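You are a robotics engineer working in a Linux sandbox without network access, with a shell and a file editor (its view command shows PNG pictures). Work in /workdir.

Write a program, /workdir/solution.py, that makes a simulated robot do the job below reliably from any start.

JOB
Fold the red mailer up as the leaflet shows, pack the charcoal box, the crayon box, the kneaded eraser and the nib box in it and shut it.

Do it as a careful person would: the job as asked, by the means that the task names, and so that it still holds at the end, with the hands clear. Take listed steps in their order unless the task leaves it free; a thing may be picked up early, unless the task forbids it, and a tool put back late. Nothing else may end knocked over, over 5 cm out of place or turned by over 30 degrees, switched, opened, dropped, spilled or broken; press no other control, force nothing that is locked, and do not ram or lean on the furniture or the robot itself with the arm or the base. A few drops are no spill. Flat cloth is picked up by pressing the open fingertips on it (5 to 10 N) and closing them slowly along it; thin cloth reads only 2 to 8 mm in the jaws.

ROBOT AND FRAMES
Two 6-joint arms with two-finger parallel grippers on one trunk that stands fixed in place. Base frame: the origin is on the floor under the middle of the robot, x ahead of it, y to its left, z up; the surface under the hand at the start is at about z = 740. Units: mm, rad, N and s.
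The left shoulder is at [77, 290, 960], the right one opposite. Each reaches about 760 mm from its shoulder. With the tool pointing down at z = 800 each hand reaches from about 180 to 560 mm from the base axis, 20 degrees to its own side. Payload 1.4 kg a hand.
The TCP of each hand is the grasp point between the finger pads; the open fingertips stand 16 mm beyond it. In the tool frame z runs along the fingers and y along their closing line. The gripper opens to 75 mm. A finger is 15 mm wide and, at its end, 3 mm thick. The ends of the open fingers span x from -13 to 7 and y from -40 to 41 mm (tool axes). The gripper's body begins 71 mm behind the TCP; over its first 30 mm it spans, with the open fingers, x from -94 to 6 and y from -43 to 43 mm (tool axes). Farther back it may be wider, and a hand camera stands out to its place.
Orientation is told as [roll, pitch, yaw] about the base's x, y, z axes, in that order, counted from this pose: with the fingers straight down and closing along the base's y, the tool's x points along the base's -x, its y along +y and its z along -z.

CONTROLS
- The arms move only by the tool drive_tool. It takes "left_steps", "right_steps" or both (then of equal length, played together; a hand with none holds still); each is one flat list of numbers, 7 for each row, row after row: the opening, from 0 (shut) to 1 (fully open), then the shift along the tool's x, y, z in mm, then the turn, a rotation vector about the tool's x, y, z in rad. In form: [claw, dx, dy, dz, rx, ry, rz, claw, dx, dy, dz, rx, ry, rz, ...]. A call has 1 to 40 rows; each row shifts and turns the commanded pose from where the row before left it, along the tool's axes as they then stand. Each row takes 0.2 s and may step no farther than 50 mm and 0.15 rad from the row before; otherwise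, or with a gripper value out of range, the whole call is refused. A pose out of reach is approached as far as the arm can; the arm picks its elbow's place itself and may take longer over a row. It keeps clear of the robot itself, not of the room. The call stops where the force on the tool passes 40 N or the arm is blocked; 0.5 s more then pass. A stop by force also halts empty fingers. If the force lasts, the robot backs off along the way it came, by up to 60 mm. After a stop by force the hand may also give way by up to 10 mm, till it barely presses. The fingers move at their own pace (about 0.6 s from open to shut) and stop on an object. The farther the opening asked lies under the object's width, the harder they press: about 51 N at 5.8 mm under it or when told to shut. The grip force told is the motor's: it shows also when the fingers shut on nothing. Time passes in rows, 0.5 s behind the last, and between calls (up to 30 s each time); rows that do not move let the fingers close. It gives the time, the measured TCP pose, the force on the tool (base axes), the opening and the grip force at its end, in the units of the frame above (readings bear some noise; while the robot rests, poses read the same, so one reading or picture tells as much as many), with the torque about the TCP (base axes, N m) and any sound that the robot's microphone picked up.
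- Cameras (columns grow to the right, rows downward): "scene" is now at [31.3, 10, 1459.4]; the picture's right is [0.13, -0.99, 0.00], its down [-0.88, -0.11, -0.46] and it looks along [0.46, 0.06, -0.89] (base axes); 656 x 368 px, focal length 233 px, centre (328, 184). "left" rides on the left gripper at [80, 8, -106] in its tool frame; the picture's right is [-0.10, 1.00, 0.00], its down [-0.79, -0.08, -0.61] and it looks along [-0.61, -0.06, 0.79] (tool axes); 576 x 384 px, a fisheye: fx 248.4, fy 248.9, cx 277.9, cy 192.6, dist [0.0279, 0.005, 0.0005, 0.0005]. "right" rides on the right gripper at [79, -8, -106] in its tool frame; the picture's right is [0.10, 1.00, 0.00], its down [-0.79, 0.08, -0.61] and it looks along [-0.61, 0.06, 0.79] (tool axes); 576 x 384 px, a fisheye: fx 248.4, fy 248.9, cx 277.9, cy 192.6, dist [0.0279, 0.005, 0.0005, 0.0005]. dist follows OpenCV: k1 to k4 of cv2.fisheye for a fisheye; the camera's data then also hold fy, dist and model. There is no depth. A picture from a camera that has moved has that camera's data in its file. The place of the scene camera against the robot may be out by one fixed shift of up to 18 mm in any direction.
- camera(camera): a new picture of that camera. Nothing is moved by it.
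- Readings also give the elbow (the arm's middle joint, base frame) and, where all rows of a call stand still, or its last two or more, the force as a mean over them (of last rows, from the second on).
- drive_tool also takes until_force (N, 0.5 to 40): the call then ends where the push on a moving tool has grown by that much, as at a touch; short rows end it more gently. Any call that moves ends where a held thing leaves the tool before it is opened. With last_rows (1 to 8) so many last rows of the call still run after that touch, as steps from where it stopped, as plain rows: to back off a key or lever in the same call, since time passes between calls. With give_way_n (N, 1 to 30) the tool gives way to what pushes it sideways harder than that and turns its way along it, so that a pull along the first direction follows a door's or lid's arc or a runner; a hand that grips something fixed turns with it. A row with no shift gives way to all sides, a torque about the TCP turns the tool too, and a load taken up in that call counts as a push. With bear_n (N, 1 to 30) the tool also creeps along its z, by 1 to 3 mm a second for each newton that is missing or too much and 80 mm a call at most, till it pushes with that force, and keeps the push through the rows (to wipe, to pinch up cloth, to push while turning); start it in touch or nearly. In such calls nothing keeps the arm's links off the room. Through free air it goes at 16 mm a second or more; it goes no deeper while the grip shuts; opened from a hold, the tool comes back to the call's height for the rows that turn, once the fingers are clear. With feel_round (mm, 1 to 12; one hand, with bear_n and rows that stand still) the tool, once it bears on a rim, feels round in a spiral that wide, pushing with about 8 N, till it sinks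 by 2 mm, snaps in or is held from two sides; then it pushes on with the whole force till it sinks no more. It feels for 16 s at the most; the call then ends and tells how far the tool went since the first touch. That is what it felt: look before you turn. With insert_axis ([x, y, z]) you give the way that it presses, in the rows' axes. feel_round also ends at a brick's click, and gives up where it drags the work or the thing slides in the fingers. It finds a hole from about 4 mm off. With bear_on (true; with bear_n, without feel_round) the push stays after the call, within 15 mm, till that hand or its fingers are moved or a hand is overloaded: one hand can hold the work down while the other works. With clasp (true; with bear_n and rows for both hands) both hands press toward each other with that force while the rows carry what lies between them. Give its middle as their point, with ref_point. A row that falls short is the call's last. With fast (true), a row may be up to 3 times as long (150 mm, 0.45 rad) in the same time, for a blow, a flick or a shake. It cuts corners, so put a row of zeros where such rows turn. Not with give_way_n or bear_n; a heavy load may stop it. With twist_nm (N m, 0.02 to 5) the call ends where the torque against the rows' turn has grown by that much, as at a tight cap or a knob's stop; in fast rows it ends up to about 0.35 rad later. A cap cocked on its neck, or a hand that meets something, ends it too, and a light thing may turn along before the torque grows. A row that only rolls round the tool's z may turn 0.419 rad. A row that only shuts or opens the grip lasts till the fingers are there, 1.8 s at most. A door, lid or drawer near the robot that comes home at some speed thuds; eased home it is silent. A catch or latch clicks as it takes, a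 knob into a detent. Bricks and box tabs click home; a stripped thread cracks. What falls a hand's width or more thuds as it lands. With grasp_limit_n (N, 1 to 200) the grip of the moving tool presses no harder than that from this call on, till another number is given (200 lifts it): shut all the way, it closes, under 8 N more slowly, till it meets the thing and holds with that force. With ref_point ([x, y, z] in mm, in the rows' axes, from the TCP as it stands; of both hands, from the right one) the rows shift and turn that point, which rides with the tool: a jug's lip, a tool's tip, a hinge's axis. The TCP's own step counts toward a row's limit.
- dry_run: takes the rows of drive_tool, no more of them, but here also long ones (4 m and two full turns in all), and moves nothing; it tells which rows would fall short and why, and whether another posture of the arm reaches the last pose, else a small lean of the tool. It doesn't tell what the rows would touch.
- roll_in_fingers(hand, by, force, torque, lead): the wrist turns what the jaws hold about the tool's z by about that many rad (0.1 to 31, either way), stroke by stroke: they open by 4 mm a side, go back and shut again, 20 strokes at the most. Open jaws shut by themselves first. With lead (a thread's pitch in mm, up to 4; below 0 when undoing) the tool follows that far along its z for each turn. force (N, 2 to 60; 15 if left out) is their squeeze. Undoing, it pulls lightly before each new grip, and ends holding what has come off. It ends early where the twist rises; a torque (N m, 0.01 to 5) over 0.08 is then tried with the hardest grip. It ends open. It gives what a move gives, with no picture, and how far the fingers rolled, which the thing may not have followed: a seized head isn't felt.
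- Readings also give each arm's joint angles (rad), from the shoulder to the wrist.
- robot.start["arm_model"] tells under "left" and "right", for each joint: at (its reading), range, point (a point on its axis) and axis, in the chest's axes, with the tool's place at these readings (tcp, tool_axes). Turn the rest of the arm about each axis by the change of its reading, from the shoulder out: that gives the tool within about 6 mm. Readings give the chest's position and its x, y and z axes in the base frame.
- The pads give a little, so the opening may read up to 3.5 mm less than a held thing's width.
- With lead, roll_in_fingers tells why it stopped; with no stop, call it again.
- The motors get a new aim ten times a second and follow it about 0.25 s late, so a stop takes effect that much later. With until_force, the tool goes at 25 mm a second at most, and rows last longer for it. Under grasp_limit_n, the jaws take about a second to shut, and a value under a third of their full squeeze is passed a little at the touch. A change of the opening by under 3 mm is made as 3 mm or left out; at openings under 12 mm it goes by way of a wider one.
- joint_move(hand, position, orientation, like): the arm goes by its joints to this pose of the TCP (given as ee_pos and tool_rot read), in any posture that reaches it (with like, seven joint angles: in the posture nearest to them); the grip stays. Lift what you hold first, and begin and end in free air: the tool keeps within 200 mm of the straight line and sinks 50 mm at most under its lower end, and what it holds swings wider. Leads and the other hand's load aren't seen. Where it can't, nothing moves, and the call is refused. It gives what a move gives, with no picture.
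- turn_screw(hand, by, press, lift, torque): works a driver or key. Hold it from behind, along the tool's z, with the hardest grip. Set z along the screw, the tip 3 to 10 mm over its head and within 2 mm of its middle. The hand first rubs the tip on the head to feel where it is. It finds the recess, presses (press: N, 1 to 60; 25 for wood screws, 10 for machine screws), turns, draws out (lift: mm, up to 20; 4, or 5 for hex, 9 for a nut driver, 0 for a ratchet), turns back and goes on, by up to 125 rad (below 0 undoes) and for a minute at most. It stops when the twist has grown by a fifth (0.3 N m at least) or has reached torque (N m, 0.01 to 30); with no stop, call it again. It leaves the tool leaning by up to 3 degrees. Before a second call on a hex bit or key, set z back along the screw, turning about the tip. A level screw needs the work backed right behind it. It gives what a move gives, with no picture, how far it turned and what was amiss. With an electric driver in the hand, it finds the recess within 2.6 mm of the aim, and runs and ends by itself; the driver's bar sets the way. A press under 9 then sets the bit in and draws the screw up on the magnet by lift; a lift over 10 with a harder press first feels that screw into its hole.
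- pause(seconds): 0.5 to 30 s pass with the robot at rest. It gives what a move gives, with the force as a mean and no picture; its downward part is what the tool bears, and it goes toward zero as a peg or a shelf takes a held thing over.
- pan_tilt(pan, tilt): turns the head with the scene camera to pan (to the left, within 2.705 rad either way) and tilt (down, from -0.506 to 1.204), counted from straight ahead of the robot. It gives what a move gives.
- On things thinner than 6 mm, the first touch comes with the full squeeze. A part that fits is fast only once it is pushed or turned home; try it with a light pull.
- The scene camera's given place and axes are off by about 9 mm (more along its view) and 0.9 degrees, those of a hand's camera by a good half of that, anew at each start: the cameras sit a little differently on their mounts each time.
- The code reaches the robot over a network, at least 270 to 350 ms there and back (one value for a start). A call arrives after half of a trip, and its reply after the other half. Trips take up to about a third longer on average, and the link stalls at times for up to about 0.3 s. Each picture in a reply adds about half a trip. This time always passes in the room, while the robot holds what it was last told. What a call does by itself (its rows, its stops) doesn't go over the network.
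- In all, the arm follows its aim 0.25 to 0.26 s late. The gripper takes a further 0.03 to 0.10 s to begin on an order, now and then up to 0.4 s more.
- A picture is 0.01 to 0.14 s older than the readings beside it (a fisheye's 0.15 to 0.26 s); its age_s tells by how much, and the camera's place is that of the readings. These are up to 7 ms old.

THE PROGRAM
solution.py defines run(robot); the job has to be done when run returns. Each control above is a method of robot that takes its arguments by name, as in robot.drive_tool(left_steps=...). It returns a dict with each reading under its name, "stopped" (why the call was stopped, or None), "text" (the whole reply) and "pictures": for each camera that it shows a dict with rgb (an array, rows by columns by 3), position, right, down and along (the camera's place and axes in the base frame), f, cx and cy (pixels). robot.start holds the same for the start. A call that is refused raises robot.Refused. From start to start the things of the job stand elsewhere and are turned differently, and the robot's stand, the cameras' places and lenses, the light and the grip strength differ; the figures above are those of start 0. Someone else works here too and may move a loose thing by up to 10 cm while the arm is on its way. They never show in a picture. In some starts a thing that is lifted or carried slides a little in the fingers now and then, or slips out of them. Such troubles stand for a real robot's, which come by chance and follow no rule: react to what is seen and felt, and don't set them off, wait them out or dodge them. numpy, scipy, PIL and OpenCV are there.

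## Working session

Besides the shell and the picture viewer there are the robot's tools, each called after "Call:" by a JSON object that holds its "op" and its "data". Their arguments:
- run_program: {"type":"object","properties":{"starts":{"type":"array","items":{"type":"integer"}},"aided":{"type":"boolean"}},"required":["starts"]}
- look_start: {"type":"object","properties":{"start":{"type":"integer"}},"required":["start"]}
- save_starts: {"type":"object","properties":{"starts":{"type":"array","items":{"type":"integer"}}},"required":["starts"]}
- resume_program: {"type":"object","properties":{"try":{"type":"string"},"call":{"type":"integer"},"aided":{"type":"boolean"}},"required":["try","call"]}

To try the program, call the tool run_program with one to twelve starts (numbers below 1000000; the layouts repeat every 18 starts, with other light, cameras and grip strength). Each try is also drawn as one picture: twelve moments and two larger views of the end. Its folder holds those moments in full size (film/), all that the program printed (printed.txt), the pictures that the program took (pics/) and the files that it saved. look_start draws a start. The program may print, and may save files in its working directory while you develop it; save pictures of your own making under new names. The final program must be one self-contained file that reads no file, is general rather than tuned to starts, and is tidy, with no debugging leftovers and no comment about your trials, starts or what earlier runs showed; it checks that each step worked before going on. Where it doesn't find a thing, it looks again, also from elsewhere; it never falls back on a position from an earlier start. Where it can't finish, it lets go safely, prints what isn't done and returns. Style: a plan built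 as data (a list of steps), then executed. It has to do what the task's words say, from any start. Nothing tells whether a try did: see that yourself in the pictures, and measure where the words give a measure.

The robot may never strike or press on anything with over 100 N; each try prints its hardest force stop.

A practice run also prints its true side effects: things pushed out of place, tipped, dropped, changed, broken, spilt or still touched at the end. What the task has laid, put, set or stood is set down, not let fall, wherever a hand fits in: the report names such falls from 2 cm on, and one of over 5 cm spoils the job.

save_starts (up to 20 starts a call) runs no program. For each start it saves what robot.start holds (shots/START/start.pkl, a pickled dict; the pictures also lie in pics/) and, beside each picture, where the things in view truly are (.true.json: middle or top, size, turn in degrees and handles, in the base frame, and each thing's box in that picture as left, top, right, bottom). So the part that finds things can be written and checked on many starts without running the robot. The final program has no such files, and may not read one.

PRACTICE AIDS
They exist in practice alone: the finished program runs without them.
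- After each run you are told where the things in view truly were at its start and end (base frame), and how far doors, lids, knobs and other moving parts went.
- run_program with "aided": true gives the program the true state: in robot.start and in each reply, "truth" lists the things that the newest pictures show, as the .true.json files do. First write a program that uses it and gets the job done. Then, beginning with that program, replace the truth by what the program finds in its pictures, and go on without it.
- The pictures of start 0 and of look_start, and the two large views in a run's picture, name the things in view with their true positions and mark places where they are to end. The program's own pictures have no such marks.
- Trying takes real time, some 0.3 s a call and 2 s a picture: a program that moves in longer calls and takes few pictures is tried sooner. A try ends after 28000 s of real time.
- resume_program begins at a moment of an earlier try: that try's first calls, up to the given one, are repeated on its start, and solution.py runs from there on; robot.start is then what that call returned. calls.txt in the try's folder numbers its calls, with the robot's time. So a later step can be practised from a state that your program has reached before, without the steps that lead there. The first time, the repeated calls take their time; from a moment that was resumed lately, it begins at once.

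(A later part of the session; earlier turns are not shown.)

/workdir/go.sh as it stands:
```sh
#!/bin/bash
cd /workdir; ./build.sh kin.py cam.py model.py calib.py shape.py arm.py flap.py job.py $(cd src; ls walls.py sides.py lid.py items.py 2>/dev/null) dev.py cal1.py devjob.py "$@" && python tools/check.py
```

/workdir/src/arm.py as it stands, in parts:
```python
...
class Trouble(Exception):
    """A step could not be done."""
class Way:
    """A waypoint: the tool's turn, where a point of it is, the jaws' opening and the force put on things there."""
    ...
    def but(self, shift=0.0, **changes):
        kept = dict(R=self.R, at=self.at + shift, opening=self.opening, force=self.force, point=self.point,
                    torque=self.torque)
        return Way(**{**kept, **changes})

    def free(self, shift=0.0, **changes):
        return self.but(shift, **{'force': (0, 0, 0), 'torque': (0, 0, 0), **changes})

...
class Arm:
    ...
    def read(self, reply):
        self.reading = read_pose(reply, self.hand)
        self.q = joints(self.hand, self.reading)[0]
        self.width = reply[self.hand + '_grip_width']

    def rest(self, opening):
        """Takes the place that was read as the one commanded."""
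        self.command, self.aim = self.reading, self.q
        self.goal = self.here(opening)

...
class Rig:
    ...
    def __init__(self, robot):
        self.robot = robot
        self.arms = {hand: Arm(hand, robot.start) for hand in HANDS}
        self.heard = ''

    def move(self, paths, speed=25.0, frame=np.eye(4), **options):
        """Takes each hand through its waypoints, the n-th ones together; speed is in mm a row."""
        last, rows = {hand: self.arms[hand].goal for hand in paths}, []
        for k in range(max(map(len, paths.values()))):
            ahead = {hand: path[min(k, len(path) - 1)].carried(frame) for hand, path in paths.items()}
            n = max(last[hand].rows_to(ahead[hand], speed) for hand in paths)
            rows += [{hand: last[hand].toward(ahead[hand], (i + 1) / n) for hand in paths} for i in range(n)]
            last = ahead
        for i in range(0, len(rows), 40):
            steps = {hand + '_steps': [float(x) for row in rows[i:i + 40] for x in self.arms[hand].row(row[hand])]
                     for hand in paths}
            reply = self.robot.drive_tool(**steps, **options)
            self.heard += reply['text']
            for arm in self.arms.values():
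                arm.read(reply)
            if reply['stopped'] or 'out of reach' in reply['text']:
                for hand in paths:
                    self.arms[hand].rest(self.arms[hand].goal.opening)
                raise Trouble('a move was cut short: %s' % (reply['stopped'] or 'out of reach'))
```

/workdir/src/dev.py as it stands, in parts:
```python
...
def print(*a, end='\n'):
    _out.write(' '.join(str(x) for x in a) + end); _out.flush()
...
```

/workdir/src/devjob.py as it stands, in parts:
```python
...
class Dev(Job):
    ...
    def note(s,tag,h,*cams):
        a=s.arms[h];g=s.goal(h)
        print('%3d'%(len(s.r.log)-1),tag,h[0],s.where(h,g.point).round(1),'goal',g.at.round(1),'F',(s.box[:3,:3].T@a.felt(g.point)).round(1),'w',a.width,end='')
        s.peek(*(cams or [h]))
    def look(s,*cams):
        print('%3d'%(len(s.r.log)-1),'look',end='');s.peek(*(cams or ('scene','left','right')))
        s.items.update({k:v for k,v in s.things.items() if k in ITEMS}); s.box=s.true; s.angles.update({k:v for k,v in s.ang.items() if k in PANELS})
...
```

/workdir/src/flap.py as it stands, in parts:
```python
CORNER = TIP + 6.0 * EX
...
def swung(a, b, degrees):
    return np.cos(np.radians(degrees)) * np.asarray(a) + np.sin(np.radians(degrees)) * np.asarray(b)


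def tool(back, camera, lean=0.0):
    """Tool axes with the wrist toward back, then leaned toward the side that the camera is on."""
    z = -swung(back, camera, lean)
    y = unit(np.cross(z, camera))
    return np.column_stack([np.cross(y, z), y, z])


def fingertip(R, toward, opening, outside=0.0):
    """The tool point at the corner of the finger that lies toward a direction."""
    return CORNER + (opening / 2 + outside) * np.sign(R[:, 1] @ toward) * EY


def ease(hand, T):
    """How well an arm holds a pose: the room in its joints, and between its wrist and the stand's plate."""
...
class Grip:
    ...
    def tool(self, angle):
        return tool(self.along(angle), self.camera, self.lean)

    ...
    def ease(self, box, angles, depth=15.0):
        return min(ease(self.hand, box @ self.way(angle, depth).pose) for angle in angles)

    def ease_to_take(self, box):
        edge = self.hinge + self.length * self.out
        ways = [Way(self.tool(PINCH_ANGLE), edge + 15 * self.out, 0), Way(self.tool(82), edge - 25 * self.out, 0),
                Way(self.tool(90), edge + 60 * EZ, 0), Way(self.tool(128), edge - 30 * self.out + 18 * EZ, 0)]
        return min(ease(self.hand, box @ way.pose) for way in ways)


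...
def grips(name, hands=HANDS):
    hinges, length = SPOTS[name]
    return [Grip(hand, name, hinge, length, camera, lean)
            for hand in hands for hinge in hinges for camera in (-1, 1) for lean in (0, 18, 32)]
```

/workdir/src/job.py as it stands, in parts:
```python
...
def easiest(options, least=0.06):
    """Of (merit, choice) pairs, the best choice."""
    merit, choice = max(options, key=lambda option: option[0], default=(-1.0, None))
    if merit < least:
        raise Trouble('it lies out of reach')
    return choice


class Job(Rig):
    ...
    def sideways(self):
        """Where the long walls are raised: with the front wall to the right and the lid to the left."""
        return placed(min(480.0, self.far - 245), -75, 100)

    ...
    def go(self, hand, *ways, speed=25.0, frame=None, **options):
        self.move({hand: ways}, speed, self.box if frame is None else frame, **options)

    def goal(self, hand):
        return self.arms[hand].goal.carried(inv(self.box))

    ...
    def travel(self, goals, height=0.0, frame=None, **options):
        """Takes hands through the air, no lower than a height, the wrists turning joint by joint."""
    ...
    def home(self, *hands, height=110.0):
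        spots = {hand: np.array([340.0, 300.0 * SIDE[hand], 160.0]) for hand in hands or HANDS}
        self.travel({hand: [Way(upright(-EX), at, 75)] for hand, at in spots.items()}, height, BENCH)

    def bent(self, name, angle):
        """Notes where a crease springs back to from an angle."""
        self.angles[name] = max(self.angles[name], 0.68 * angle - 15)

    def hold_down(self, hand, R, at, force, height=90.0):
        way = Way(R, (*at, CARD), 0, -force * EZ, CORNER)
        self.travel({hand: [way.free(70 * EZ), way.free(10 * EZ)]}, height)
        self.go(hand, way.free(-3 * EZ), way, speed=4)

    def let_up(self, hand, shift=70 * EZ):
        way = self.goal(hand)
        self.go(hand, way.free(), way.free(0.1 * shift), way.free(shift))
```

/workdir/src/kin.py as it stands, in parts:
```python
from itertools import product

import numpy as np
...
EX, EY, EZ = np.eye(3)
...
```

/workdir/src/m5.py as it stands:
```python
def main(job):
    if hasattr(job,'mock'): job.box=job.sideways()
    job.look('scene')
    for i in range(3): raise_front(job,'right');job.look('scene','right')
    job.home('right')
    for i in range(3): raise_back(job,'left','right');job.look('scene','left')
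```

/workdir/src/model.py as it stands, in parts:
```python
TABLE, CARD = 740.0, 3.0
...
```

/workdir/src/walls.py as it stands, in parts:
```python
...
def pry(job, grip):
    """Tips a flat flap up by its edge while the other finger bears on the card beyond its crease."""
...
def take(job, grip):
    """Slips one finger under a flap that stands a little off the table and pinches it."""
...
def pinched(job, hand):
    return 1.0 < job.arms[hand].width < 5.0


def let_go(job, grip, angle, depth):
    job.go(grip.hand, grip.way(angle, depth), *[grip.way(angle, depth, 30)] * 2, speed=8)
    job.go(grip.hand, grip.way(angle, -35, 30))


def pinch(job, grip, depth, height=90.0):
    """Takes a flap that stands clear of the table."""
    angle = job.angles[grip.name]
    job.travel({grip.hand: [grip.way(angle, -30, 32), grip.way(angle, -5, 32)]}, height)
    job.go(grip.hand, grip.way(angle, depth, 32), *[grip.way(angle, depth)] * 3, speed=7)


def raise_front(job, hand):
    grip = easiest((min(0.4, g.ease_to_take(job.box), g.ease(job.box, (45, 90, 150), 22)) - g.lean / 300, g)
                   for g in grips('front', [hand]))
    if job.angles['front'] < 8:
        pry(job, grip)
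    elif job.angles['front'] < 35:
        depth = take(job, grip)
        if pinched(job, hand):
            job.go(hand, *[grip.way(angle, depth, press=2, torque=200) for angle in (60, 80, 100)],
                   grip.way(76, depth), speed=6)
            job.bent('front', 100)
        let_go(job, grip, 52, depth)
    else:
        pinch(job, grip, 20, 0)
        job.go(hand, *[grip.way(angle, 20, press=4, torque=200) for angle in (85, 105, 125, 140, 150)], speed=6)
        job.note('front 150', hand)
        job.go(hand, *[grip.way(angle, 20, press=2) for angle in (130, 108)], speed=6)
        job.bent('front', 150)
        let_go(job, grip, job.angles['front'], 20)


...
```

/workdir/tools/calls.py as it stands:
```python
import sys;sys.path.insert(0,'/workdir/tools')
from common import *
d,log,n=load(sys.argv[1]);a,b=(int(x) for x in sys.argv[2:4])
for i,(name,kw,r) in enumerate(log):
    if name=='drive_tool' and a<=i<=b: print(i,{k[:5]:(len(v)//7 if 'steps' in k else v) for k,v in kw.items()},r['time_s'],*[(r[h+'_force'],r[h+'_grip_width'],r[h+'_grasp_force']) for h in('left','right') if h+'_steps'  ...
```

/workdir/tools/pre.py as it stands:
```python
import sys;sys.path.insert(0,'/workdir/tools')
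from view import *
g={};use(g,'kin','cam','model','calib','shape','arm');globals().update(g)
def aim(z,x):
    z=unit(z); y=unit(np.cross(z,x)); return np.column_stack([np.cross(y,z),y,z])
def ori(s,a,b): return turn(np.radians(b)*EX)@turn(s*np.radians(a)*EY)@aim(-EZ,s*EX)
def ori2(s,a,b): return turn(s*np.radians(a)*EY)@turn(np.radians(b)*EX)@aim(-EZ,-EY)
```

```bash
cd /workdir && ls; ls tries 2>/dev/null | tail -5; cat out.sh; cat tools/mont.py; cat tools/mock.py; cat tools/common.py; ./out.sh
```

```text
build.sh
geo0.py
go.sh
out.sh
pics
runs
shots
solution.py
src
start0
tools
#!/bin/bash
cd /workdir; n=$(ls runs | tail -1 | cut -c1-3); for d in runs/${n}_*; do echo "== $d"; cat $d/out.txt; done
import sys,cv2,glob,numpy as np,os
# mont.py run cols scale idx...
def rd(n):
    a=str(n).split('/')
    if a[0]=='last': a[0]=sorted(os.listdir('/workdir/runs'))[-1][:3]
    return sorted(glob.glob(f'/workdir/runs/{int(a[0]):03d}_'+('start'+a[1] if len(a)>1 else '*')))[0]
def mont(ims,cols,out='/workdir/pics/t.png',sc=1.0):
    H=max(i.shape[0] for i in ims);W=max(i.shape[1] for i in ims)
    ims=[cv2.copyMakeBorder(i,0,H-i.shape[0],0,W-i.shape[1],cv2.BORDER_CONSTANT) for i in ims]
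    while len(ims)%cols: ims.append(np.zeros_like(ims[0]))
    m=np.vstack([np.hstack(ims[i:i+cols]) for i in range(0,len(ims),cols)])
    cv2.imwrite(out,cv2.resize(m,None,fx=sc,fy=sc,interpolation=cv2.INTER_CUBIC if sc>1 else cv2.INTER_AREA))
if __name__=='__main__':
    d=rd(sys.argv[1]);cols=int(sys.argv[2]);sc=float(sys.argv[3])
    fs=sorted(glob.glob(d+'/pics/*.png'),key=lambda f:int(os.path.basename(f).split('_')[0]))
    fs=[f for f in fs if not os.path.basename(f).startswith('000')]
    if len(sys.argv)>4:
        a=sys.argv[4]
        if len(sys.argv)>5: fs=[f for f in fs if any(c in os.path.basename(f) for c in sys.argv[5].split(','))]
        fs=eval('fs['+a+']') if ':' in a else [f for f in fs if int(os.path.basename(f).split('_')[0]) in eval('['+a+']')]
    ims=[]
    for f in fs:
        im=cv2.imread(f)
        if 'scene' not in f: im=im[::-1,::-1].copy()
        else: im=cv2.resize(im[110:258,217:439],(576,384),interpolation=cv2.INTER_CUBIC)
        cv2.putText(im,os.path.basename(f)[:-4],(4,18),0,0.6,(0,255,255),2);ims.append(im)
    mont(ims,cols,sc=sc); print(len(fs))
from common import *
from scipy.spatial import ConvexHull
from scipy.optimize import nnls
NAMES=['f-0','f-1','f-2','f-3','f-4','f+0','f+1','f+2','f+3','f+4','body','block','cyl','stick','cam','m5','m4','l4','fore','upper']
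def cdist(A,B,cut=40):
    g=np.maximum(np.maximum(A.min(0)-B.max(0),B.min(0)-A.max(0)),0)
    if np.linalg.norm(g)>cut: return np.linalg.norm(g)
    c=A.mean(0);M=np.zeros((5,len(A)+len(B)));M[:3]=np.vstack([A-c,c-B]).T;M[3,:len(A)]=1e4;M[4,len(A):]=1e4
    return nnls(M,np.array([0,0,0,1e4,1e4]),maxiter=2000)[1]
def closest(PA,PB,cut=40):
    best=(cut,-1,-1)
    la=np.array([p.min(0) for p in PA]);ha=np.array([p.max(0) for p in PA]);lb=np.array([p.min(0) for p in PB]);hb=np.array([p.max(0) for p in PB])
    g=np.linalg.norm(np.maximum(np.maximum(la[:,None]-hb[None],lb[None]-ha[:,None]),0),axis=2)
    for k in np.argsort(g.ravel()):
        i,j=divmod(k,len(PB))
        if g[i,j]>=best[0]: break
        d=cdist(PA[i],PB[j],1e9)
        if d<best[0]: best=(d,i,j)
    return best
STAND=np.array([(x,y,z) for x in(-150,150) for y in(-450,450) for z in(850,895)],float)
class Mock:
    Refused=RuntimeError
    def __init__(s,g,start):
        s.g=g;s.start=pickle.load(open(f'/workdir/shots/{start}/start.pkl','rb'));s.x=None;s.n=0;s.log=[0]
import sys,glob,pickle,json,os
import numpy as np,cv2
np.set_printoptions(precision=2,suppress=True,linewidth=200)
sys.path.insert(0,'/workdir/tools')
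from mont import mont,rd
def use(g,*names):
    for n in names: exec(compile(open(f'/workdir/src/{n}.py').read(),f'/workdir/src/{n}.py','exec'),g)
def load(n):
    d=rd(n); log,notes=pickle.load(open(d+'/log.pkl','rb'))
    return d,log,notes
def shots(n):
    """(call index, camera, picture, last reading, reply)"""
    d,log,notes=load(n); out=[]; last=None
    fs=sorted(glob.glob(d+'/pics/*.png'),key=lambda f:int(os.path.basename(f).split('_')[0]))
    calls=[(i,c) for i,(name,kw,r) in enumerate(log) if i>0 for c in r['pictures']]
    off=int(os.path.basename(fs[-1]).split('_')[0])-calls[-1][0] if calls else 0
    for i,(name,kw,r) in enumerate(log):
        if 'left_ee_pos' in r: last=r
        for c,p in r['pictures'].items():
            p=dict(p); 
            if i==0: f=f'{d}/pics/000_{c}.png'
            else: f=fs[len(fs)-len(calls)+calls.index((i,c))]
            if not os.path.exists(f): continue
            p['rgb']=cv2.imread(f)[:,:,::-1].copy(); p['file']=os.path.basename(f)
            out.append((i,c,p,last,r))
    return out
== runs/033_start1
  0 look  | box [127.  89.  92.] z 1.0 tilt 0 {}
  5 pry r [-44.2 -47.3   1.9] goal [-40.  -40.6   2.5] F [ -0.5   3.1 -20.8] w 48.8  | box [ 1.  1. -1.] z 1.0 tilt 0 {'front': 16.3}
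  7 look  | box [ 2.  6. -1.] z 1.0 tilt 0 {}
 14 look  | box [ 4.  7. -0.] z 1.0 tilt 0 {'front': 46.0}
 19 front 150 r [-41.4 -25.2  25.5] goal [-40.  -23.8  17.5] F [ 1.4  0.3 -4.2] w 2.6  | box [ 5.  4. -0.] z 5.0 tilt 5 {'front': 144.0, 'front ear L': -13.5, 'front ear R': -13.5, 'back': 5.1}
 23 look  | box [ 2.  3. -0.] z 1.0 tilt 0 {'front': 77.7, 'front ear L': -5.1, 'front ear R': -5.1, 'back': -0.0}
 30 pry l [-43.4 199.2   0.6] goal [-35.  192.8   2.5] F [  0.   -2.8 -21.7] w 42.9  | box [ 1. -0. -0.] z 1.0 tilt 0 {'tuck': 40.6}
 32 look  | box [ 2. -4. -0.] z 1.0 tilt 0 {'tuck': 15.3}
 38 under l [ -6.  237.3  17.1] goal [  0.  220.2  23.7] F [ 1.5 -6.3 -1.3] w 0.0  | box [ 0.  0. -0.] z 0.0 tilt 0 {'tuck': 31.3}
TEXT ['the right forearm leant on something, up to 6 N']
 40 106 l [-2.9 37.4 54.1] goal [ 0.  39.8 48.1] F [ 0.2 -3.7 -1.4] w 0.0  | box [-0. -1. -0.] z 0.0 tilt 0 {'back': 103.6, 'lid': 3.0, 'tuck': 21.9}
TEXT ['the right forearm leant on something, up to 5 N']
 43 look  | box [-0. -2. -0.] z 1.0 tilt 0 {'back': 51.9, 'tuck': 18.5}
 48 148 l [-15.8  18.5  12.4] goal [ 0.  16.8 25. ] F [ 0.3 -0.2 -1. ] w 0.0  | box [-1. -9.  1.] z 29.0 tilt 34 {'front': 91.0, 'back': 56.6}
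 50 look  | box [ -1. -21.   3.] z 0.0 tilt 0 {'front': 77.4, 'back': 49.5}
```

View /workdir/start0/pics/000_scene.png

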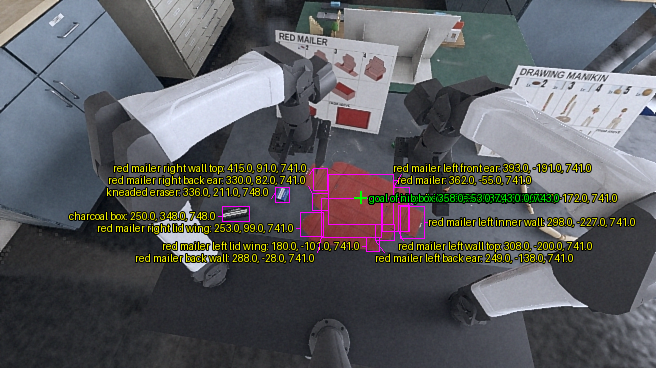

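```bash
cd /workdir && python - <<'E'
s=open('src/walls.py').read()
i=s.index('def raise_front')
s=s[:i]+'''def front_grip(job):
    return easiest((min(0.4, g.ease_to_take(job.box), g.ease(job.box, (45, 90, 130), 22)) - g.lean / 300, g)
                   for g in grips('front', ['right']))


def pry_front(job):
    pry(job, front_grip(job))


def pry_tuck(job):
    pry(job, easiest((min(0.4, g.ease_to_take(job.box)) - g.lean / 300 - abs(g.hinge[0]) / 1000, g)
                     for g in grips('tuck', ['left'])))


def lid_point(angle, radius, x=0.0):
    """A point on the outer face of the back wall and lid while they stand in one plane."""
    return np.array([x, 51.6, CARD / 2]) + radius * swung(EY, EZ, angle) - CARD / 2 * swung(EY, EZ, angle + 90)


def raise_back(job):
    nearer = -np.sign(job.box[0, 0]) * EX

    def way(angle, radius, slope, share=1.0):
        R = tool(swung(EY, EZ, slope), nearer, 15)
        return Way(R, lid_point(angle, radius), 0, share * 210 / radius * swung(EY, EZ, angle + 90),
                   fingertip(R, -EY, 0, 2.5))
    job.hold_down('right', tool(swung(-EY, EZ, 43), nearer, 15), (0, -33), 20)
    under = way(0, 215, 45, 0).but(5 * EZ)
    job.travel({'left': [under.but(50 * EZ), under.but(8 * EZ)]}, 50)
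    job.go('left', under, under.but(-30 * EY), way(8, 170, 45), speed=5)
    job.note('under', 'left')
    job.go('left', way(25, 160, 42), way(45, 150, 42), way(65, 125, 45), way(85, 90, 50), way(97, 65, 50),
           way(106, 48, 50), speed=14)
    job.note('106', 'left')
    job.go('left', way(120, 42, 54), way(135, 42, 54), way(147, 42, 54), speed=6)
    job.note('147', 'left', 'left', 'scene')
    job.bent('back', 142)
    job.go('left', way(125, 42, 54, 0.3), way(100, 44, 50, 0), way(70, 50, 45, 0), way(35, 90, 45, 0), speed=10)
    job.let_up('right', 80 * swung(-EY, EZ, 50))


def raise_front(job):
    grip = front_grip(job)
    if job.angles['front'] < 35:
        depth = take(job, grip)
        if pinched(job, grip.hand):
            job.go(grip.hand, *[grip.way(angle, depth, press=2, torque=200) for angle in (60, 80, 100)],
                   grip.way(76, depth), speed=6)
            job.bent('front', 100)
        let_go(job, grip, 52, depth)
    else:
        pinch(job, grip, 20, 0)
        job.go(grip.hand, *[grip.way(angle, 20, press=4, torque=200) for angle in (85, 105, 122)], speed=6)
        job.note('front 122', grip.hand, grip.hand, 'scene')
        job.go(grip.hand, *[grip.way(angle, 20, press=2) for angle in (105, 85)], speed=6)
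        job.bent('front', 120)
        let_go(job, grip, job.angles['front'], 20)
'''
open('src/walls.py','w').write(s)
open('src/m5.py','w').write('''def main(job):
    if hasattr(job,'mock'): job.box=job.sideways()
    job.look('scene')
    pry_front(job);job.look('right');job.home('right')
    pry_tuck(job);job.look('left')
    raise_back(job);job.look('scene','left')
    for i in range(2): raise_front(job);job.look('scene','right')
''')
E
./go.sh m5.py
```

```text
ok 30 calls 101 s
```

Call:
{"op": "resume_program", "data": {"try": "028_start1", "call": 46, "aided": true}}

```text
start 1: the program ran to its end; ended at 193 s after 32 calls; force stops 0; side effects: kit box front is still touched; picture: runs/034_start1/film.png
truly, at the start (base frame, mm): red mailer middle [377.0, 3.0, 741.0], turned -87.0 degrees; charcoal box middle [542.0, 316.0, 748.0], turned -117.0 degrees; red mailer inside top [381.0, 3.0, 743.0], turned -87.0 degrees; crayon box middle [357.0, -305.0, 748.0], turned -44.0 degrees; kneaded eraser middle [378.0, 283.0, 748.0], turned 107.0 degrees; nib box middle [585.0, -254.0, 748.0], turned 97.0 degrees; red mailer right front ear middle [306.0, -118.0, 741.0], turned to -0.0 degrees (shut 90.0, open 0.0); red mailer left front ear middle [295.0, 117.0, 741.0], turned to -0.0 degrees (shut 90.0, open 0.0); red mailer left wall top middle [370.0, 158.0, 741.0], turned to -0.0 degrees (shut 90.0, open 0.0); red mailer left inner wall middle [368.0, 187.0, 741.0], turned to 0.0 degrees (shut 90.0, open 0.0); red mailer left outer wall middle [371.0, 128.0, 741.0], turned to -0.0 degrees (shut 90.0, open 0.0); red mailer right outer wall middle [383.0, -122.0, 741.0], turned to -0.0 degrees (shut 90.0, open 0.0); red mailer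 right wall top middle [384.0, -152.0, 741.0], turned to -0.0 degrees (shut 90.0, open 0.0); red mailer right inner wall middle [386.0, -180.0, 741.0], turned to 0.0 degrees (shut 90.0, open 0.0); red mailer front wall middle [299.0, -1.0, 741.0], turned to 0.0 degrees (shut 90.0, open 0.0); red mailer left back ear middle [448.0, 124.0, 741.0], turned to 0.0 degrees (shut 90.0, open 0.0)
truly, at the end (base frame, mm): red mailer middle [471.0, -175.0, 742.0], turned 0.0 degrees; charcoal box middle [542.0, 316.0, 748.0], turned -117.0 degrees; red mailer inside top [471.0, -171.0, 743.0], turned 0.0 degrees; crayon box middle [347.0, -384.0, 748.0], turned 0.0 degrees; kneaded eraser middle [375.0, 294.0, 748.0], turned 179.0 degrees; nib box middle [546.0, -372.0, 748.0], turned 30.0 degrees; red mailer front wall middle [471.0, -249.0, 755.0], turned to 31.5 degrees (shut 90.0, open 0.0); red mailer left front ear middle [354.0, -248.0, 755.0], turned to 1.2 degrees (shut 90.0, open 0.0); red mailer lid middle [471.0, -82.0, 836.0], turned to 2.9 degrees (shut 90.0, open 0.0); red mailer tuck flap middle [471.0, -61.0, 905.0], turned to 15.6 degrees (shut 90.0, open 0.0); red mailer back wall middle [471.0, -112.0, 766.0], turned to 65.0 degrees (shut 90.0, open 0.0); red mailer left outer wall middle [346.0, -175.0, 742.0], turned to 0.3 degrees (shut 90.0, open 0.0); red mailer left lid wing middle [365.0, -82.0, 836.0], turned to 0.1 degrees (shut 90.0, open 0.0); red mailer right front ear middle [588.0, -248.0, 755.0], turned to 1.2 degrees (shut 90.0, open 0.0); red mailer right lid wing middle [577.0, -82.0, 836.0], turned to 0.0 degrees (shut 90.0, open 0.0); red mailer left wall top middle [316.0, -175.0, 742.0], turned to 0.3 degrees (shut 90.0, open 0.0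)
truly, parts that move: red mailer right front ear turns from 90 (shut) to 0 (open) degrees: -0 at the start, -0 to 1.2 on the way, 1.2 at the end; red mailer left front ear turns from 90 (shut) to 0 (open) degrees: -0 at the start, -0 to 1.2 on the way, 1.2 at the end; red mailer left wall top turns from 90 (shut) to 0 (open) degrees: -0 at the start, -0 to 0.3 on the way, 0.3 at the end; red mailer left inner wall turns from 90 (shut) to 0 (open) degrees: 0 at the start, 0 to 0 on the way, 0 at the end; red mailer left outer wall turns from 90 (shut) to 0 (open) degrees: -0 at the start, -0 to 0.4 on the way, 0.3 at the end; red mailer right outer wall turns from 90 (shut) to 0 (open) degrees: -0 at the start, -0 to 1 on the way, 1 at the end; red mailer right wall top turns from 90 (shut) to 0 (open) degrees: -0 at the start, -0 to -0 on the way, -0 at the end; red mailer right inner wall turns from 90 (shut) to 0 (open) degrees: 0 at the start, 0 to 0 on the way, 0 at the end
```

```bash
cd /workdir && ./out.sh && python tools/mont.py last 4 0.6 4:
```

```text
== runs/034_start1
  0 look  | box [127.  89.  92.] z 1.0 tilt 0 {}
  5 pry r [-44.9 -47.8   2.1] goal [-40.  -40.6   2.5] F [ -0.4   3.1 -20.9] w 50.3  | box [ 1. -0.  0.] z 0.0 tilt 0 {'front': 41.4}
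  7 look  | box [1. 1. 0.] z 1.0 tilt 0 {'front': 17.7}
 13 pry l [-42.5 199.    0.6] goal [-35.  192.8   2.5] F [  0.1  -2.8 -21.6] w 43.3  | box [-0. -1.  0.] z 1.0 tilt 0 {'tuck': 40.8}
 15 look  | box [ 1. -2.  0.] z 1.0 tilt 0 {'tuck': 17.3}
 20 under l [ -5.3 235.   19.5] goal [  0.  220.2  23.7] F [ 1.1 -5.6 -1.1] w 0.0  | box [0. 0. 0.] z 0.0 tilt 0 {'tuck': 32.6, 'lid': 2.0}
 22 106 l [-4.8 25.5 63.7] goal [ 0.  39.8 48.1] F [ 0.1 -1.  -0.4] w 0.0  | box [0. 0. 0.] z 0.0 tilt 0 {'back': 112.0, 'tuck': 18.9, 'lid': 6.7}
 24 147 l [-4.5  3.5 47.8] goal [ 0.  17.2 25.6] F [ 0.7 -1.8 -5.8] w 0.0  | box [0. 0. 0.] z 0.0 tilt 0 {'back': 136.8, 'back ear L': -4.5, 'tuck': 15.6, 'lid': 2.2, 'back ear R': -4.5}
 28 look  | box [ -2. -56.  -2.] z 49.0 tilt 15 {'back': 70.2, 'back ear L': -1.1}
TEXT ['stopped in row 13 (right hand): the held thing left the tool; the commanded pose is now the measured one']
(3 * EZ, 0)] * 3, *[grip.way(42, depth)] * 2, speed=4)
           ^^^^^^^^^^^^^^^^^^^^^^^^^^^^^^^^^^^^^^^^^^^^^^^^^^^^^^^^^^^
  File "solution.py", line 630, in go
    self.move({hand: ways}, speed, self.box if frame is None else frame, **options)
    ~~~~~~~~~^^^^^^^^^^^^^^^^^^^^^^^^^^^^^^^^^^^^^^^^^^^^^^^^^^^^^^^^^^^^^^^^^^^^^^
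  File "solution.py", line 954, in move
    try: Job.move(s,*a,**k)
         ~~~~~~~~^^^^^^^^^^
  File "solution.py", line 510, in move
    raise Trouble('a move was cut short: %s' % (reply['stopped'] or 'out of reach'))
<run_path>.Trouble: a move was cut short: stopped in row 13 (right hand): the held thing left the tool; the commanded pose is now the measured one

7
```

View /workdir/pics/t.png

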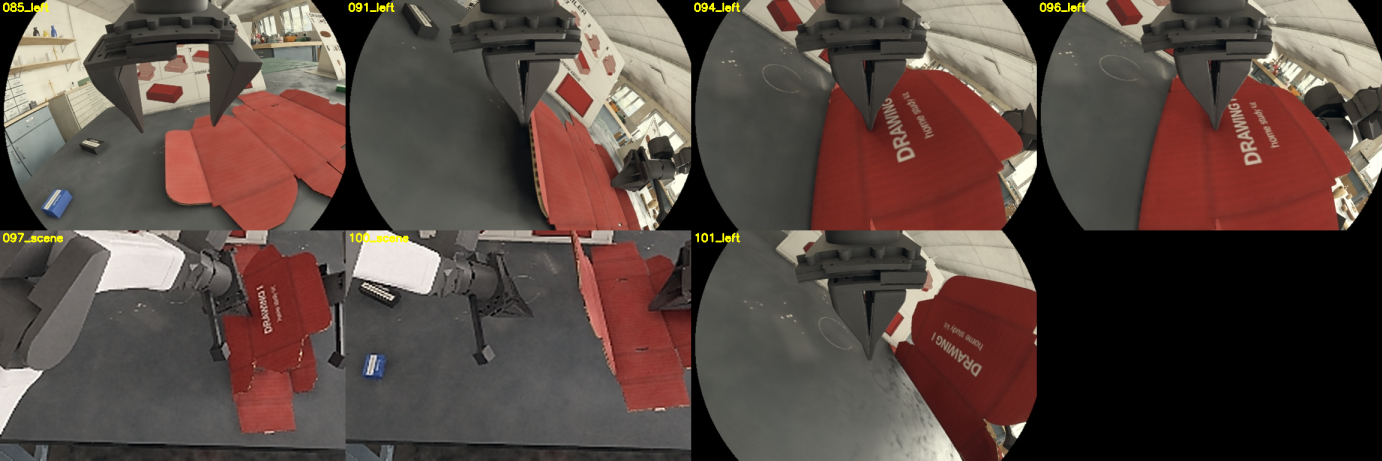

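```bash
cd /workdir && cat tools/trace.py; python tools/trace.py 34 right 16 32; ls runs/034_start1/film
```

```text
import sys;sys.path.insert(0,'/workdir/tools')
from pre import *
use(g,'flap','cal1');globals().update(g)
d,log,n=load(sys.argv[1]);h=sys.argv[2];a,b=(int(x) for x in sys.argv[3:5])
arm=Arm(h,log[0][2]);arm.flaws=np.array(CAL[h]);off=on_table(*PLACE)@inv(on_table(377,3,np.radians(-87)));B=None
for i,(name,kw,r) in enumerate(log):
    for t in r.get('truth',[]):
        if t['name']=='red mailer' and name in('camera','start'): B=off@on_table(*t['centre'][:2],np.radians(t['yaw']))
    if h+'_steps' in kw:
        for row in np.reshape(kw[h+'_steps'],(-1,7)): arm.command=arm.command@pose(turn(row[4:]),row[1:4])
        arm.read(r)
        if r['stopped']: arm.rest(0)
        if a<=i<=b: T=inv(B)@arm.now();print(i,*apply(T,[CORNER+s*arm.width/2*EY for s in(-1,1)]).round(1),'z',T[:3,2],'F',B[:3,:3].T@arm.felt(),arm.width,r[h+'_grasp_force'])
17 [ -4.2 -32.3   5.5] [ -4.2 -32.3   5.5] z [ 0.25  0.71 -0.66] F [-0.44  0.68 -0.31] 0.0 40.3
18 [ -2.4 -28.5   5.7] [ -2.4 -28.5   5.7] z [ 0.26  0.73 -0.64] F [ -0.42  -0.31 -22.54] 0.0 40.9
28 [ -3.8 -84.1  56.7] [ -3.8 -84.1  56.7] z [ 0.26  0.71 -0.66] F [-1.45 -1.77  2.37] 0.0 41.9
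31 [ -45.2 -110.4    6.1] [-45.  -95.9  22.4] z [ 0.31  0.71 -0.63] F [0.18 0.12 0.25] 21.8 0.0
32 [-38.9 -81.8  12.3] [-38.8 -75.7  19.8] z [ 0.32  0.73 -0.6 ] F [0. 0. 0.] 9.6 1.0
00_112s.png
01_115s.png
02_123s.png
03_132s.png
04_142s.png
05_154s.png
06_154s.png
07_166s.png
08_175s.png
09_179s.png
10_186s.png
11_193s.png
```

```bash
cd /workdir && python -c "
import cv2,numpy as np
a=[cv2.imread('runs/034_start1/film/'+n) for n in ('07_166s.png','08_175s.png','09_179s.png','10_186s.png')]
print(a[0].shape)
m=np.vstack([np.hstack(a[:2]),np.hstack(a[2:])]);cv2.imwrite('pics/t.png',cv2.resize(m,(1280,int(1280*m.shape[0]/m.shape[1])),interpolation=cv2.INTER_AREA))"
```

```text
(400, 640, 3)
```

View /workdir/pics/t.png

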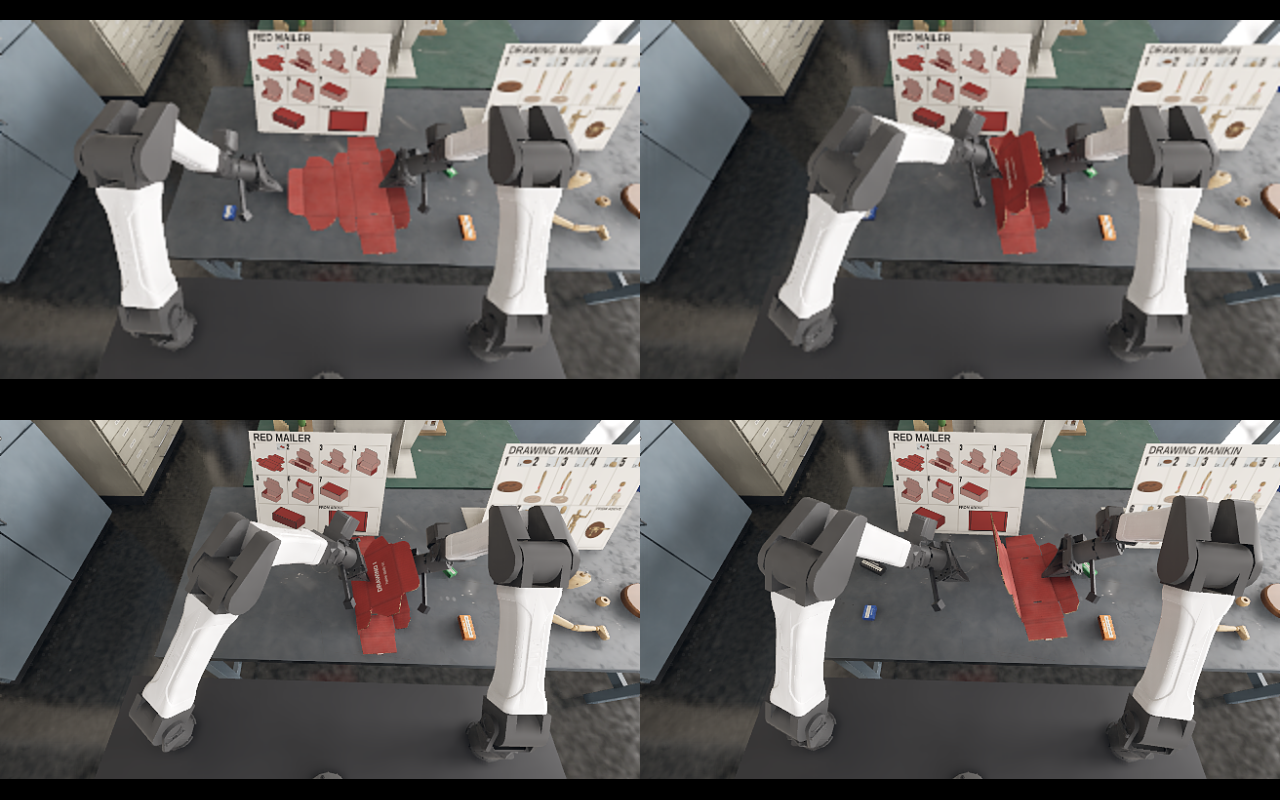

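```bash
cd /workdir && python - <<'E'
s=open('src/job.py').read()
s=s.replace("way = Way(R, (*at, CARD), 0, -force * EZ, CORNER)","way = Way(R, (*at, CARD), 14, -force * EZ, fingertip(R, -EZ, 14, 2.5))")
open('src/job.py','w').write(s)
open('src/m5.py','w').write('''def main(job):
    if hasattr(job,'mock'): job.box=job.sideways()
    job.look('scene','left')
    raise_back(job);job.look('scene','right')
    for i in range(2): raise_front(job);job.look('scene','right')
''')
E
./go.sh m5.py; python tools/calls.py 34 58 64
```

```text
ok 19 calls 63 s
```

Call:
{"op": "resume_program", "data": {"try": "034_start1", "call": 61, "aided": true}}

```text
start 1: the program ran to its end; ended at 194 s after 18 calls; force stops 0; side effects: kit box front is still touched; picture: runs/035_start1/film.png
truly, at the start (base frame, mm): red mailer middle [377.0, 3.0, 741.0], turned -87.0 degrees; charcoal box middle [542.0, 316.0, 748.0], turned -117.0 degrees; red mailer inside top [381.0, 3.0, 743.0], turned -87.0 degrees; crayon box middle [357.0, -305.0, 748.0], turned -44.0 degrees; kneaded eraser middle [378.0, 283.0, 748.0], turned 107.0 degrees; nib box middle [585.0, -254.0, 748.0], turned 97.0 degrees; red mailer right front ear middle [306.0, -118.0, 741.0], turned to -0.0 degrees (shut 90.0, open 0.0); red mailer left front ear middle [295.0, 117.0, 741.0], turned to -0.0 degrees (shut 90.0, open 0.0); red mailer left wall top middle [370.0, 158.0, 741.0], turned to -0.0 degrees (shut 90.0, open 0.0); red mailer left inner wall middle [368.0, 187.0, 741.0], turned to 0.0 degrees (shut 90.0, open 0.0); red mailer left outer wall middle [371.0, 128.0, 741.0], turned to -0.0 degrees (shut 90.0, open 0.0); red mailer right outer wall middle [383.0, -122.0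, 741.0], turned to -0.0 degrees (shut 90.0, open 0.0); red mailer right wall top middle [384.0, -152.0, 741.0], turned to -0.0 degrees (shut 90.0, open 0.0); red mailer right inner wall middle [386.0, -180.0, 741.0], turned to 0.0 degrees (shut 90.0, open 0.0); red mailer front wall middle [299.0, -1.0, 741.0], turned to 0.0 degrees (shut 90.0, open 0.0); red mailer left back ear middle [448.0, 124.0, 741.0], turned to 0.0 degrees (shut 90.0, open 0.0)
truly, at the end (base frame, mm): red mailer middle [474.0, -136.0, 743.0], turned 8.0 degrees; charcoal box middle [542.0, 316.0, 748.0], turned -117.0 degrees; red mailer inside top [473.0, -132.0, 744.0], turned 8.0 degrees; crayon box middle [347.0, -384.0, 748.0], turned 0.0 degrees; kneaded eraser middle [375.0, 294.0, 748.0], turned 179.0 degrees; nib box middle [546.0, -372.0, 748.0], turned 30.0 degrees; red mailer front wall middle [483.0, -211.0, 754.0], turned to 20.4 degrees (shut 90.0, open 0.0); red mailer lid middle [461.0, -39.0, 833.0], turned to 1.0 degrees (shut 90.0, open 0.0); red mailer left front ear middle [367.0, -226.0, 754.0], turned to -0.0 degrees (shut 90.0, open 0.0); red mailer back wall middle [465.0, -73.0, 765.0], turned to 64.3 degrees (shut 90.0, open 0.0); red mailer tuck flap middle [457.0, -13.0, 901.0], turned to 16.0 degrees (shut 90.0, open 0.0); red mailer right lid wing middle [566.0, -25.0, 834.0], turned to 0.0 degrees (shut 90.0, open 0.0); red mailer left outer wall middle [350.0, -153.0, 743.0], turned to 0.5 degrees (shut 90.0, open 0.0); red mailer left lid wing middle [355.0, -53.0, 834.0], turned to 0.1 degrees (shut 90.0, open 0.0); red mailer right back ear middle [581.0, -58.0, 764.0], turned to -1.2 degrees (shut 90.0, open 0.0); red mailer left wall top middle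 [320.0, -156.0, 743.0], turned to 0.2 degrees (shut 90.0, open 0.0)
truly, parts that move: red mailer right front ear turns from 90 (shut) to 0 (open) degrees: -0 at the start, -0 to 0.1 on the way, 0 at the end; red mailer left front ear turns from 90 (shut) to 0 (open) degrees: -0 at the start, -0 to -0 on the way, -0 at the end; red mailer left wall top turns from 90 (shut) to 0 (open) degrees: -0 at the start, -0 to 0.3 on the way, 0.2 at the end; red mailer left inner wall turns from 90 (shut) to 0 (open) degrees: 0 at the start, 0 to 0 on the way, 0 at the end; red mailer left outer wall turns from 90 (shut) to 0 (open) degrees: -0 at the start, -0 to 0.5 on the way, 0.5 at the end; red mailer right outer wall turns from 90 (shut) to 0 (open) degrees: -0 at the start, -0 to 0.4 on the way, 0.1 at the end; red mailer right wall top turns from 90 (shut) to 0 (open) degrees: -0 at the start, -0 to -0 on the way, -0 at the end; red mailer right inner wall turns from 90 (shut) to 0 (open) degrees: 0 at the start, 0 to 0 on the way, 0 at the end
```

```bash
cd /workdir && ./out.sh && python tools/mont.py last 4 0.6 5:
```

```text
== runs/035_start1
  0 look  | box [128.  91.  92.] z 1.0 tilt 0 {'tuck': 17.3}
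  6 under l [  0.5 236.   20.1] goal [  0.  220.2  23.7] F [ 1.6 -7.4 -2.6] w 0.0  | box [0. 0. 0.] z 0.0 tilt 0 {'tuck': 31.3, 'lid': 2.3, 'front': 17.7}
  8 106 l [-0.8 32.8 58.8] goal [ 0.  39.8 48.1] F [-0.1 -3.1 -1.9] w 0.0  | box [0. 0. 0.] z 0.0 tilt 0 {'tuck': 18.8, 'lid': 4.2, 'back': 108.8}
 10 147 l [-0.4  8.9 44.5] goal [ 0.  17.2 25.6] F [ 0.8 -3.9 -7.3] w 0.0  | box [0. 0. 0.] z 0.0 tilt 0 {'tuck': 16.0, 'lid': -1.1, 'back': 135.8, 'back ear L': -2.8, 'back ear R': -2.8}
 14 look  | box [ -2. -20.   1.] z 0.0 tilt 0 {'lid': 1.1, 'back': 65.0}
TEXT ['stopped in row 13 (right hand): the held thing left the tool; the commanded pose is now the measured one']
(3 * EZ, 0)] * 3, *[grip.way(42, depth)] * 2, speed=4)
           ^^^^^^^^^^^^^^^^^^^^^^^^^^^^^^^^^^^^^^^^^^^^^^^^^^^^^^^^^^^
  File "solution.py", line 630, in go
    self.move({hand: ways}, speed, self.box if frame is None else frame, **options)
    ~~~~~~~~~^^^^^^^^^^^^^^^^^^^^^^^^^^^^^^^^^^^^^^^^^^^^^^^^^^^^^^^^^^^^^^^^^^^^^^
  File "solution.py", line 954, in move
    try: Job.move(s,*a,**k)
         ~~~~~~~~^^^^^^^^^^
  File "solution.py", line 510, in move
    raise Trouble('a move was cut short: %s' % (reply['stopped'] or 'out of reach'))
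<run_path>.Trouble: a move was cut short: stopped in row 13 (right hand): the held thing left the tool; the commanded pose is now the measured one

3
```

```bash
cd /workdir && python - <<'E'
s=open('src/job.py').read()
s=s.replace("self.go(hand, way.free(), way.free(0.1 * shift), way.free(shift))","self.go(hand, way.free(), way.free(6 * EZ), way.free(14 * EZ), way.free(shift))")
open('src/job.py','w').write(s)
s=open('src/arm.py').read()
i=s.index("        for i in range(0, len(rows), 40):")
s=s[:i]+'''        while rows:
            steps = {hand + '_steps': [float(x) for row in rows[:40] for x in self.arms[hand].row(row[hand])]
                     for hand in paths}
            reply = self.robot.drive_tool(**steps, **options)
            self.heard += reply['text']
            for arm in self.arms.values():
                arm.read(reply)
            why = reply['stopped'] or ('out of reach' if 'out of reach' in reply['text'] else '')
            for hand in paths if why else ():
                self.arms[hand].rest(self.arms[hand].goal.opening)
            if why and (self.carrying or 'left the tool' not in why):
                raise Trouble('a move was cut short: ' + why)
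            row = re.search(r'row (\\d+)', why)
            rows = rows[max(1, int(row.group(1))) if row else 40:]
'''
s=s.replace("        self.heard = ''\n","        self.heard, self.carrying = '', None\n")
open('src/arm.py','w').write(s)
s=open('src/kin.py').read()
s=s.replace("from itertools import product\n","import re\nfrom itertools import product\n")
open('src/kin.py','w').write(s)
s=open('src/walls.py').read()
a=s.index("    job.note('under', 'left')");b=s.index("    job.let_up('right', 80")
s=s[:a]+'''    job.go('left', way(25, 160, 42), way(45, 150, 42), way(65, 125, 45), way(85, 90, 50), way(102, 65, 50),
           way(80, 55, 45, 0.3), way(60, 40, 42, 0), way(70, 36, 42, 0), speed=14)
    job.note('70', 'left')
    job.go('left', way(90, 37, 46, 0.7), way(110, 38, 52), way(128, 38, 56), way(145, 38, 60, 1.6),
           way(164, 38, 64, 2.2), speed=6)
    job.note('164', 'left', 'left', 'scene')
    job.bent('back', 150)
    job.go('left', way(145, 38, 60, 0.7), way(125, 38, 54, 0.3), way(100, 38, 50, 0), way(70, 45, 45, 0),
           way(35, 90, 45, 0), speed=10)
'''+s[b:]
open('src/walls.py','w').write(s)
E
./go.sh m5.py
```

```text
ok 19 calls 66 s
```

Call:
{"op": "resume_program", "data": {"try": "034_start1", "call": 61, "aided": true}}

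```text
start 1: the program ran to its end; ended at 228 s after 33 calls; force stops 0; side effects: none; picture: runs/036_start1/film.png
truly, at the start (base frame, mm): red mailer middle [377.0, 3.0, 741.0], turned -87.0 degrees; charcoal box middle [542.0, 316.0, 748.0], turned -117.0 degrees; red mailer inside top [381.0, 3.0, 743.0], turned -87.0 degrees; crayon box middle [357.0, -305.0, 748.0], turned -44.0 degrees; kneaded eraser middle [378.0, 283.0, 748.0], turned 107.0 degrees; nib box middle [585.0, -254.0, 748.0], turned 97.0 degrees; red mailer right front ear middle [306.0, -118.0, 741.0], turned to -0.0 degrees (shut 90.0, open 0.0); red mailer left front ear middle [295.0, 117.0, 741.0], turned to -0.0 degrees (shut 90.0, open 0.0); red mailer left wall top middle [370.0, 158.0, 741.0], turned to -0.0 degrees (shut 90.0, open 0.0); red mailer left inner wall middle [368.0, 187.0, 741.0], turned to 0.0 degrees (shut 90.0, open 0.0); red mailer left outer wall middle [371.0, 128.0, 741.0], turned to -0.0 degrees (shut 90.0, open 0.0); red mailer right outer wall middle [383.0, -122.0, 741.0], turned to -0.0 degrees (shut 90.0, open 0.0); red mailer right wall top middle [384.0, -152.0, 741.0], turned to -0.0 degrees (shut 90.0, open 0.0); red mailer right inner wall middle [386.0, -180.0, 741.0], turned to 0.0 degrees (shut 90.0, open 0.0); red mailer front wall middle [299.0, -1.0, 741.0], turned to 0.0 degrees (shut 90.0, open 0.0); red mailer left back ear middle [448.0, 124.0, 741.0], turned to 0.0 degrees (shut 90.0, open 0.0)
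truly, at the end (base frame, mm): red mailer middle [477.0, -120.0, 741.0], turned 4.0 degrees; charcoal box middle [542.0, 316.0, 748.0], turned -117.0 degrees; red mailer inside top [477.0, -116.0, 743.0], turned 4.0 degrees; crayon box middle [347.0, -384.0, 748.0], turned 0.0 degrees; kneaded eraser middle [375.0, 294.0, 748.0], turned 179.0 degrees; nib box middle [546.0, -372.0, 748.0], turned 30.0 degrees; red mailer lid middle [470.0, -25.0, 834.0], turned to -0.4 degrees (shut 90.0, open 0.0); red mailer back wall middle [472.0, -58.0, 766.0], turned to 64.8 degrees (shut 90.0, open 0.0); red mailer front wall middle [482.0, -183.0, 765.0], turned to 64.8 degrees (shut 90.0, open 0.0); red mailer tuck flap middle [468.0, 1.0, 902.0], turned to 13.7 degrees (shut 90.0, open 0.0); red mailer left front ear middle [365.0, -191.0, 764.0], turned to 0.0 degrees (shut 90.0, open 0.0); red mailer left lid wing middle [364.0, -32.0, 835.0], turned to 0.1 degrees (shut 90.0, open 0.0); red mailer right lid wing middle [576.0, -17.0, 835.0], turned to 0.0 degrees (shut 90.0, open 0.0); red mailer left back ear middle [355.0, -65.0, 763.0], turned to -4.9 degrees (shut 90.0, open 0.0); red mailer right back ear middle [589.0, -48.0, 763.0], turned to -4.9 degrees (shut 90.0, open 0.0); red mailer left outer wall middle [352.0, -130.0, 742.0], turned to 0.5 degrees (shut 90.0, open 0.0)
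truly, parts that move: red mailer right front ear turns from 90 (shut) to 0 (open) degrees: -0 at the start, -0 to 0.2 on the way, 0.2 at the end; red mailer left front ear turns from 90 (shut) to 0 (open) degrees: -0 at the start, -0 to -0 on the way, 0 at the end; red mailer left wall top turns from 90 (shut) to 0 (open) degrees: -0 at the start, -0 to -0 on the way, -0 at the end; red mailer left inner wall turns from 90 (shut) to 0 (open) degrees: 0 at the start, 0 to 0 on the way, 0 at the end; red mailer left outer wall turns from 90 (shut) to 0 (open) degrees: -0 at the start, -0 to 0.6 on the way, 0.5 at the end; red mailer right outer wall turns from 90 (shut) to 0 (open) degrees: -0 at the start, -0 to 0.4 on the way, 0.4 at the end; red mailer right wall top turns from 90 (shut) to 0 (open) degrees: -0 at the start, -0 to -0 on the way, -0 at the end; red mailer right inner wall turns from 90 (shut) to 0 (open) degrees: 0 at the start, 0 to 0 on the way, 0 at the end
```

```bash
cd /workdir && ./out.sh && python tools/mont.py last 4 0.6 3:
```

```text
== runs/036_start1
  0 look  | box [128.  91.  92.] z 1.0 tilt 0 {'tuck': 17.3}
  7 70 l [ 3.8 65.6 52.6] goal [ 0.  65.3 34.8] F [ 1.3 -4.4 -4.4] w 0.0  | box [0. 0. 0.] z 0.0 tilt 0 {'back': 74.6, 'front': 17.7}
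  9 164 l [ 4.5  8.3 35.8] goal [ 0.  15.5 13.4] F [  0.9  -5.9 -16.7] w 0.0  | box [0. 0. 0.] z 0.0 tilt 0 {'tuck': 13.4, 'lid': -10.1, 'back': 142.7, 'back ear L': -17.3, 'back ear R': -17.3}
 13 look  | box [ 1. -0. -1.] z 0.0 tilt 0 {'lid': -0.5, 'back': 72.4, 'back ear L': -4.9, 'back ear R': -4.9}
TEXT ['stopped in row 13 (right hand): the held thing left the tool; the commanded pose is now the measured onetime_s: 198.0']
 21 look  | box [ 0.  0. -0.] z 0.0 tilt 0 {'front': 46.1}
 26 front 122 r [-39.3 -35.6  28.3] goal [-40.  -34.6  28.7] F [-0.8  0.1 -2.5] w 2.6  | box [ 2. -0. -0.] z 0.0 tilt 0 {'back': 64.5, 'front': 121.5}
 31 look  | box [ 1. -0. -0.] z 0.0 tilt 0 {'front': 64.8}
10
```

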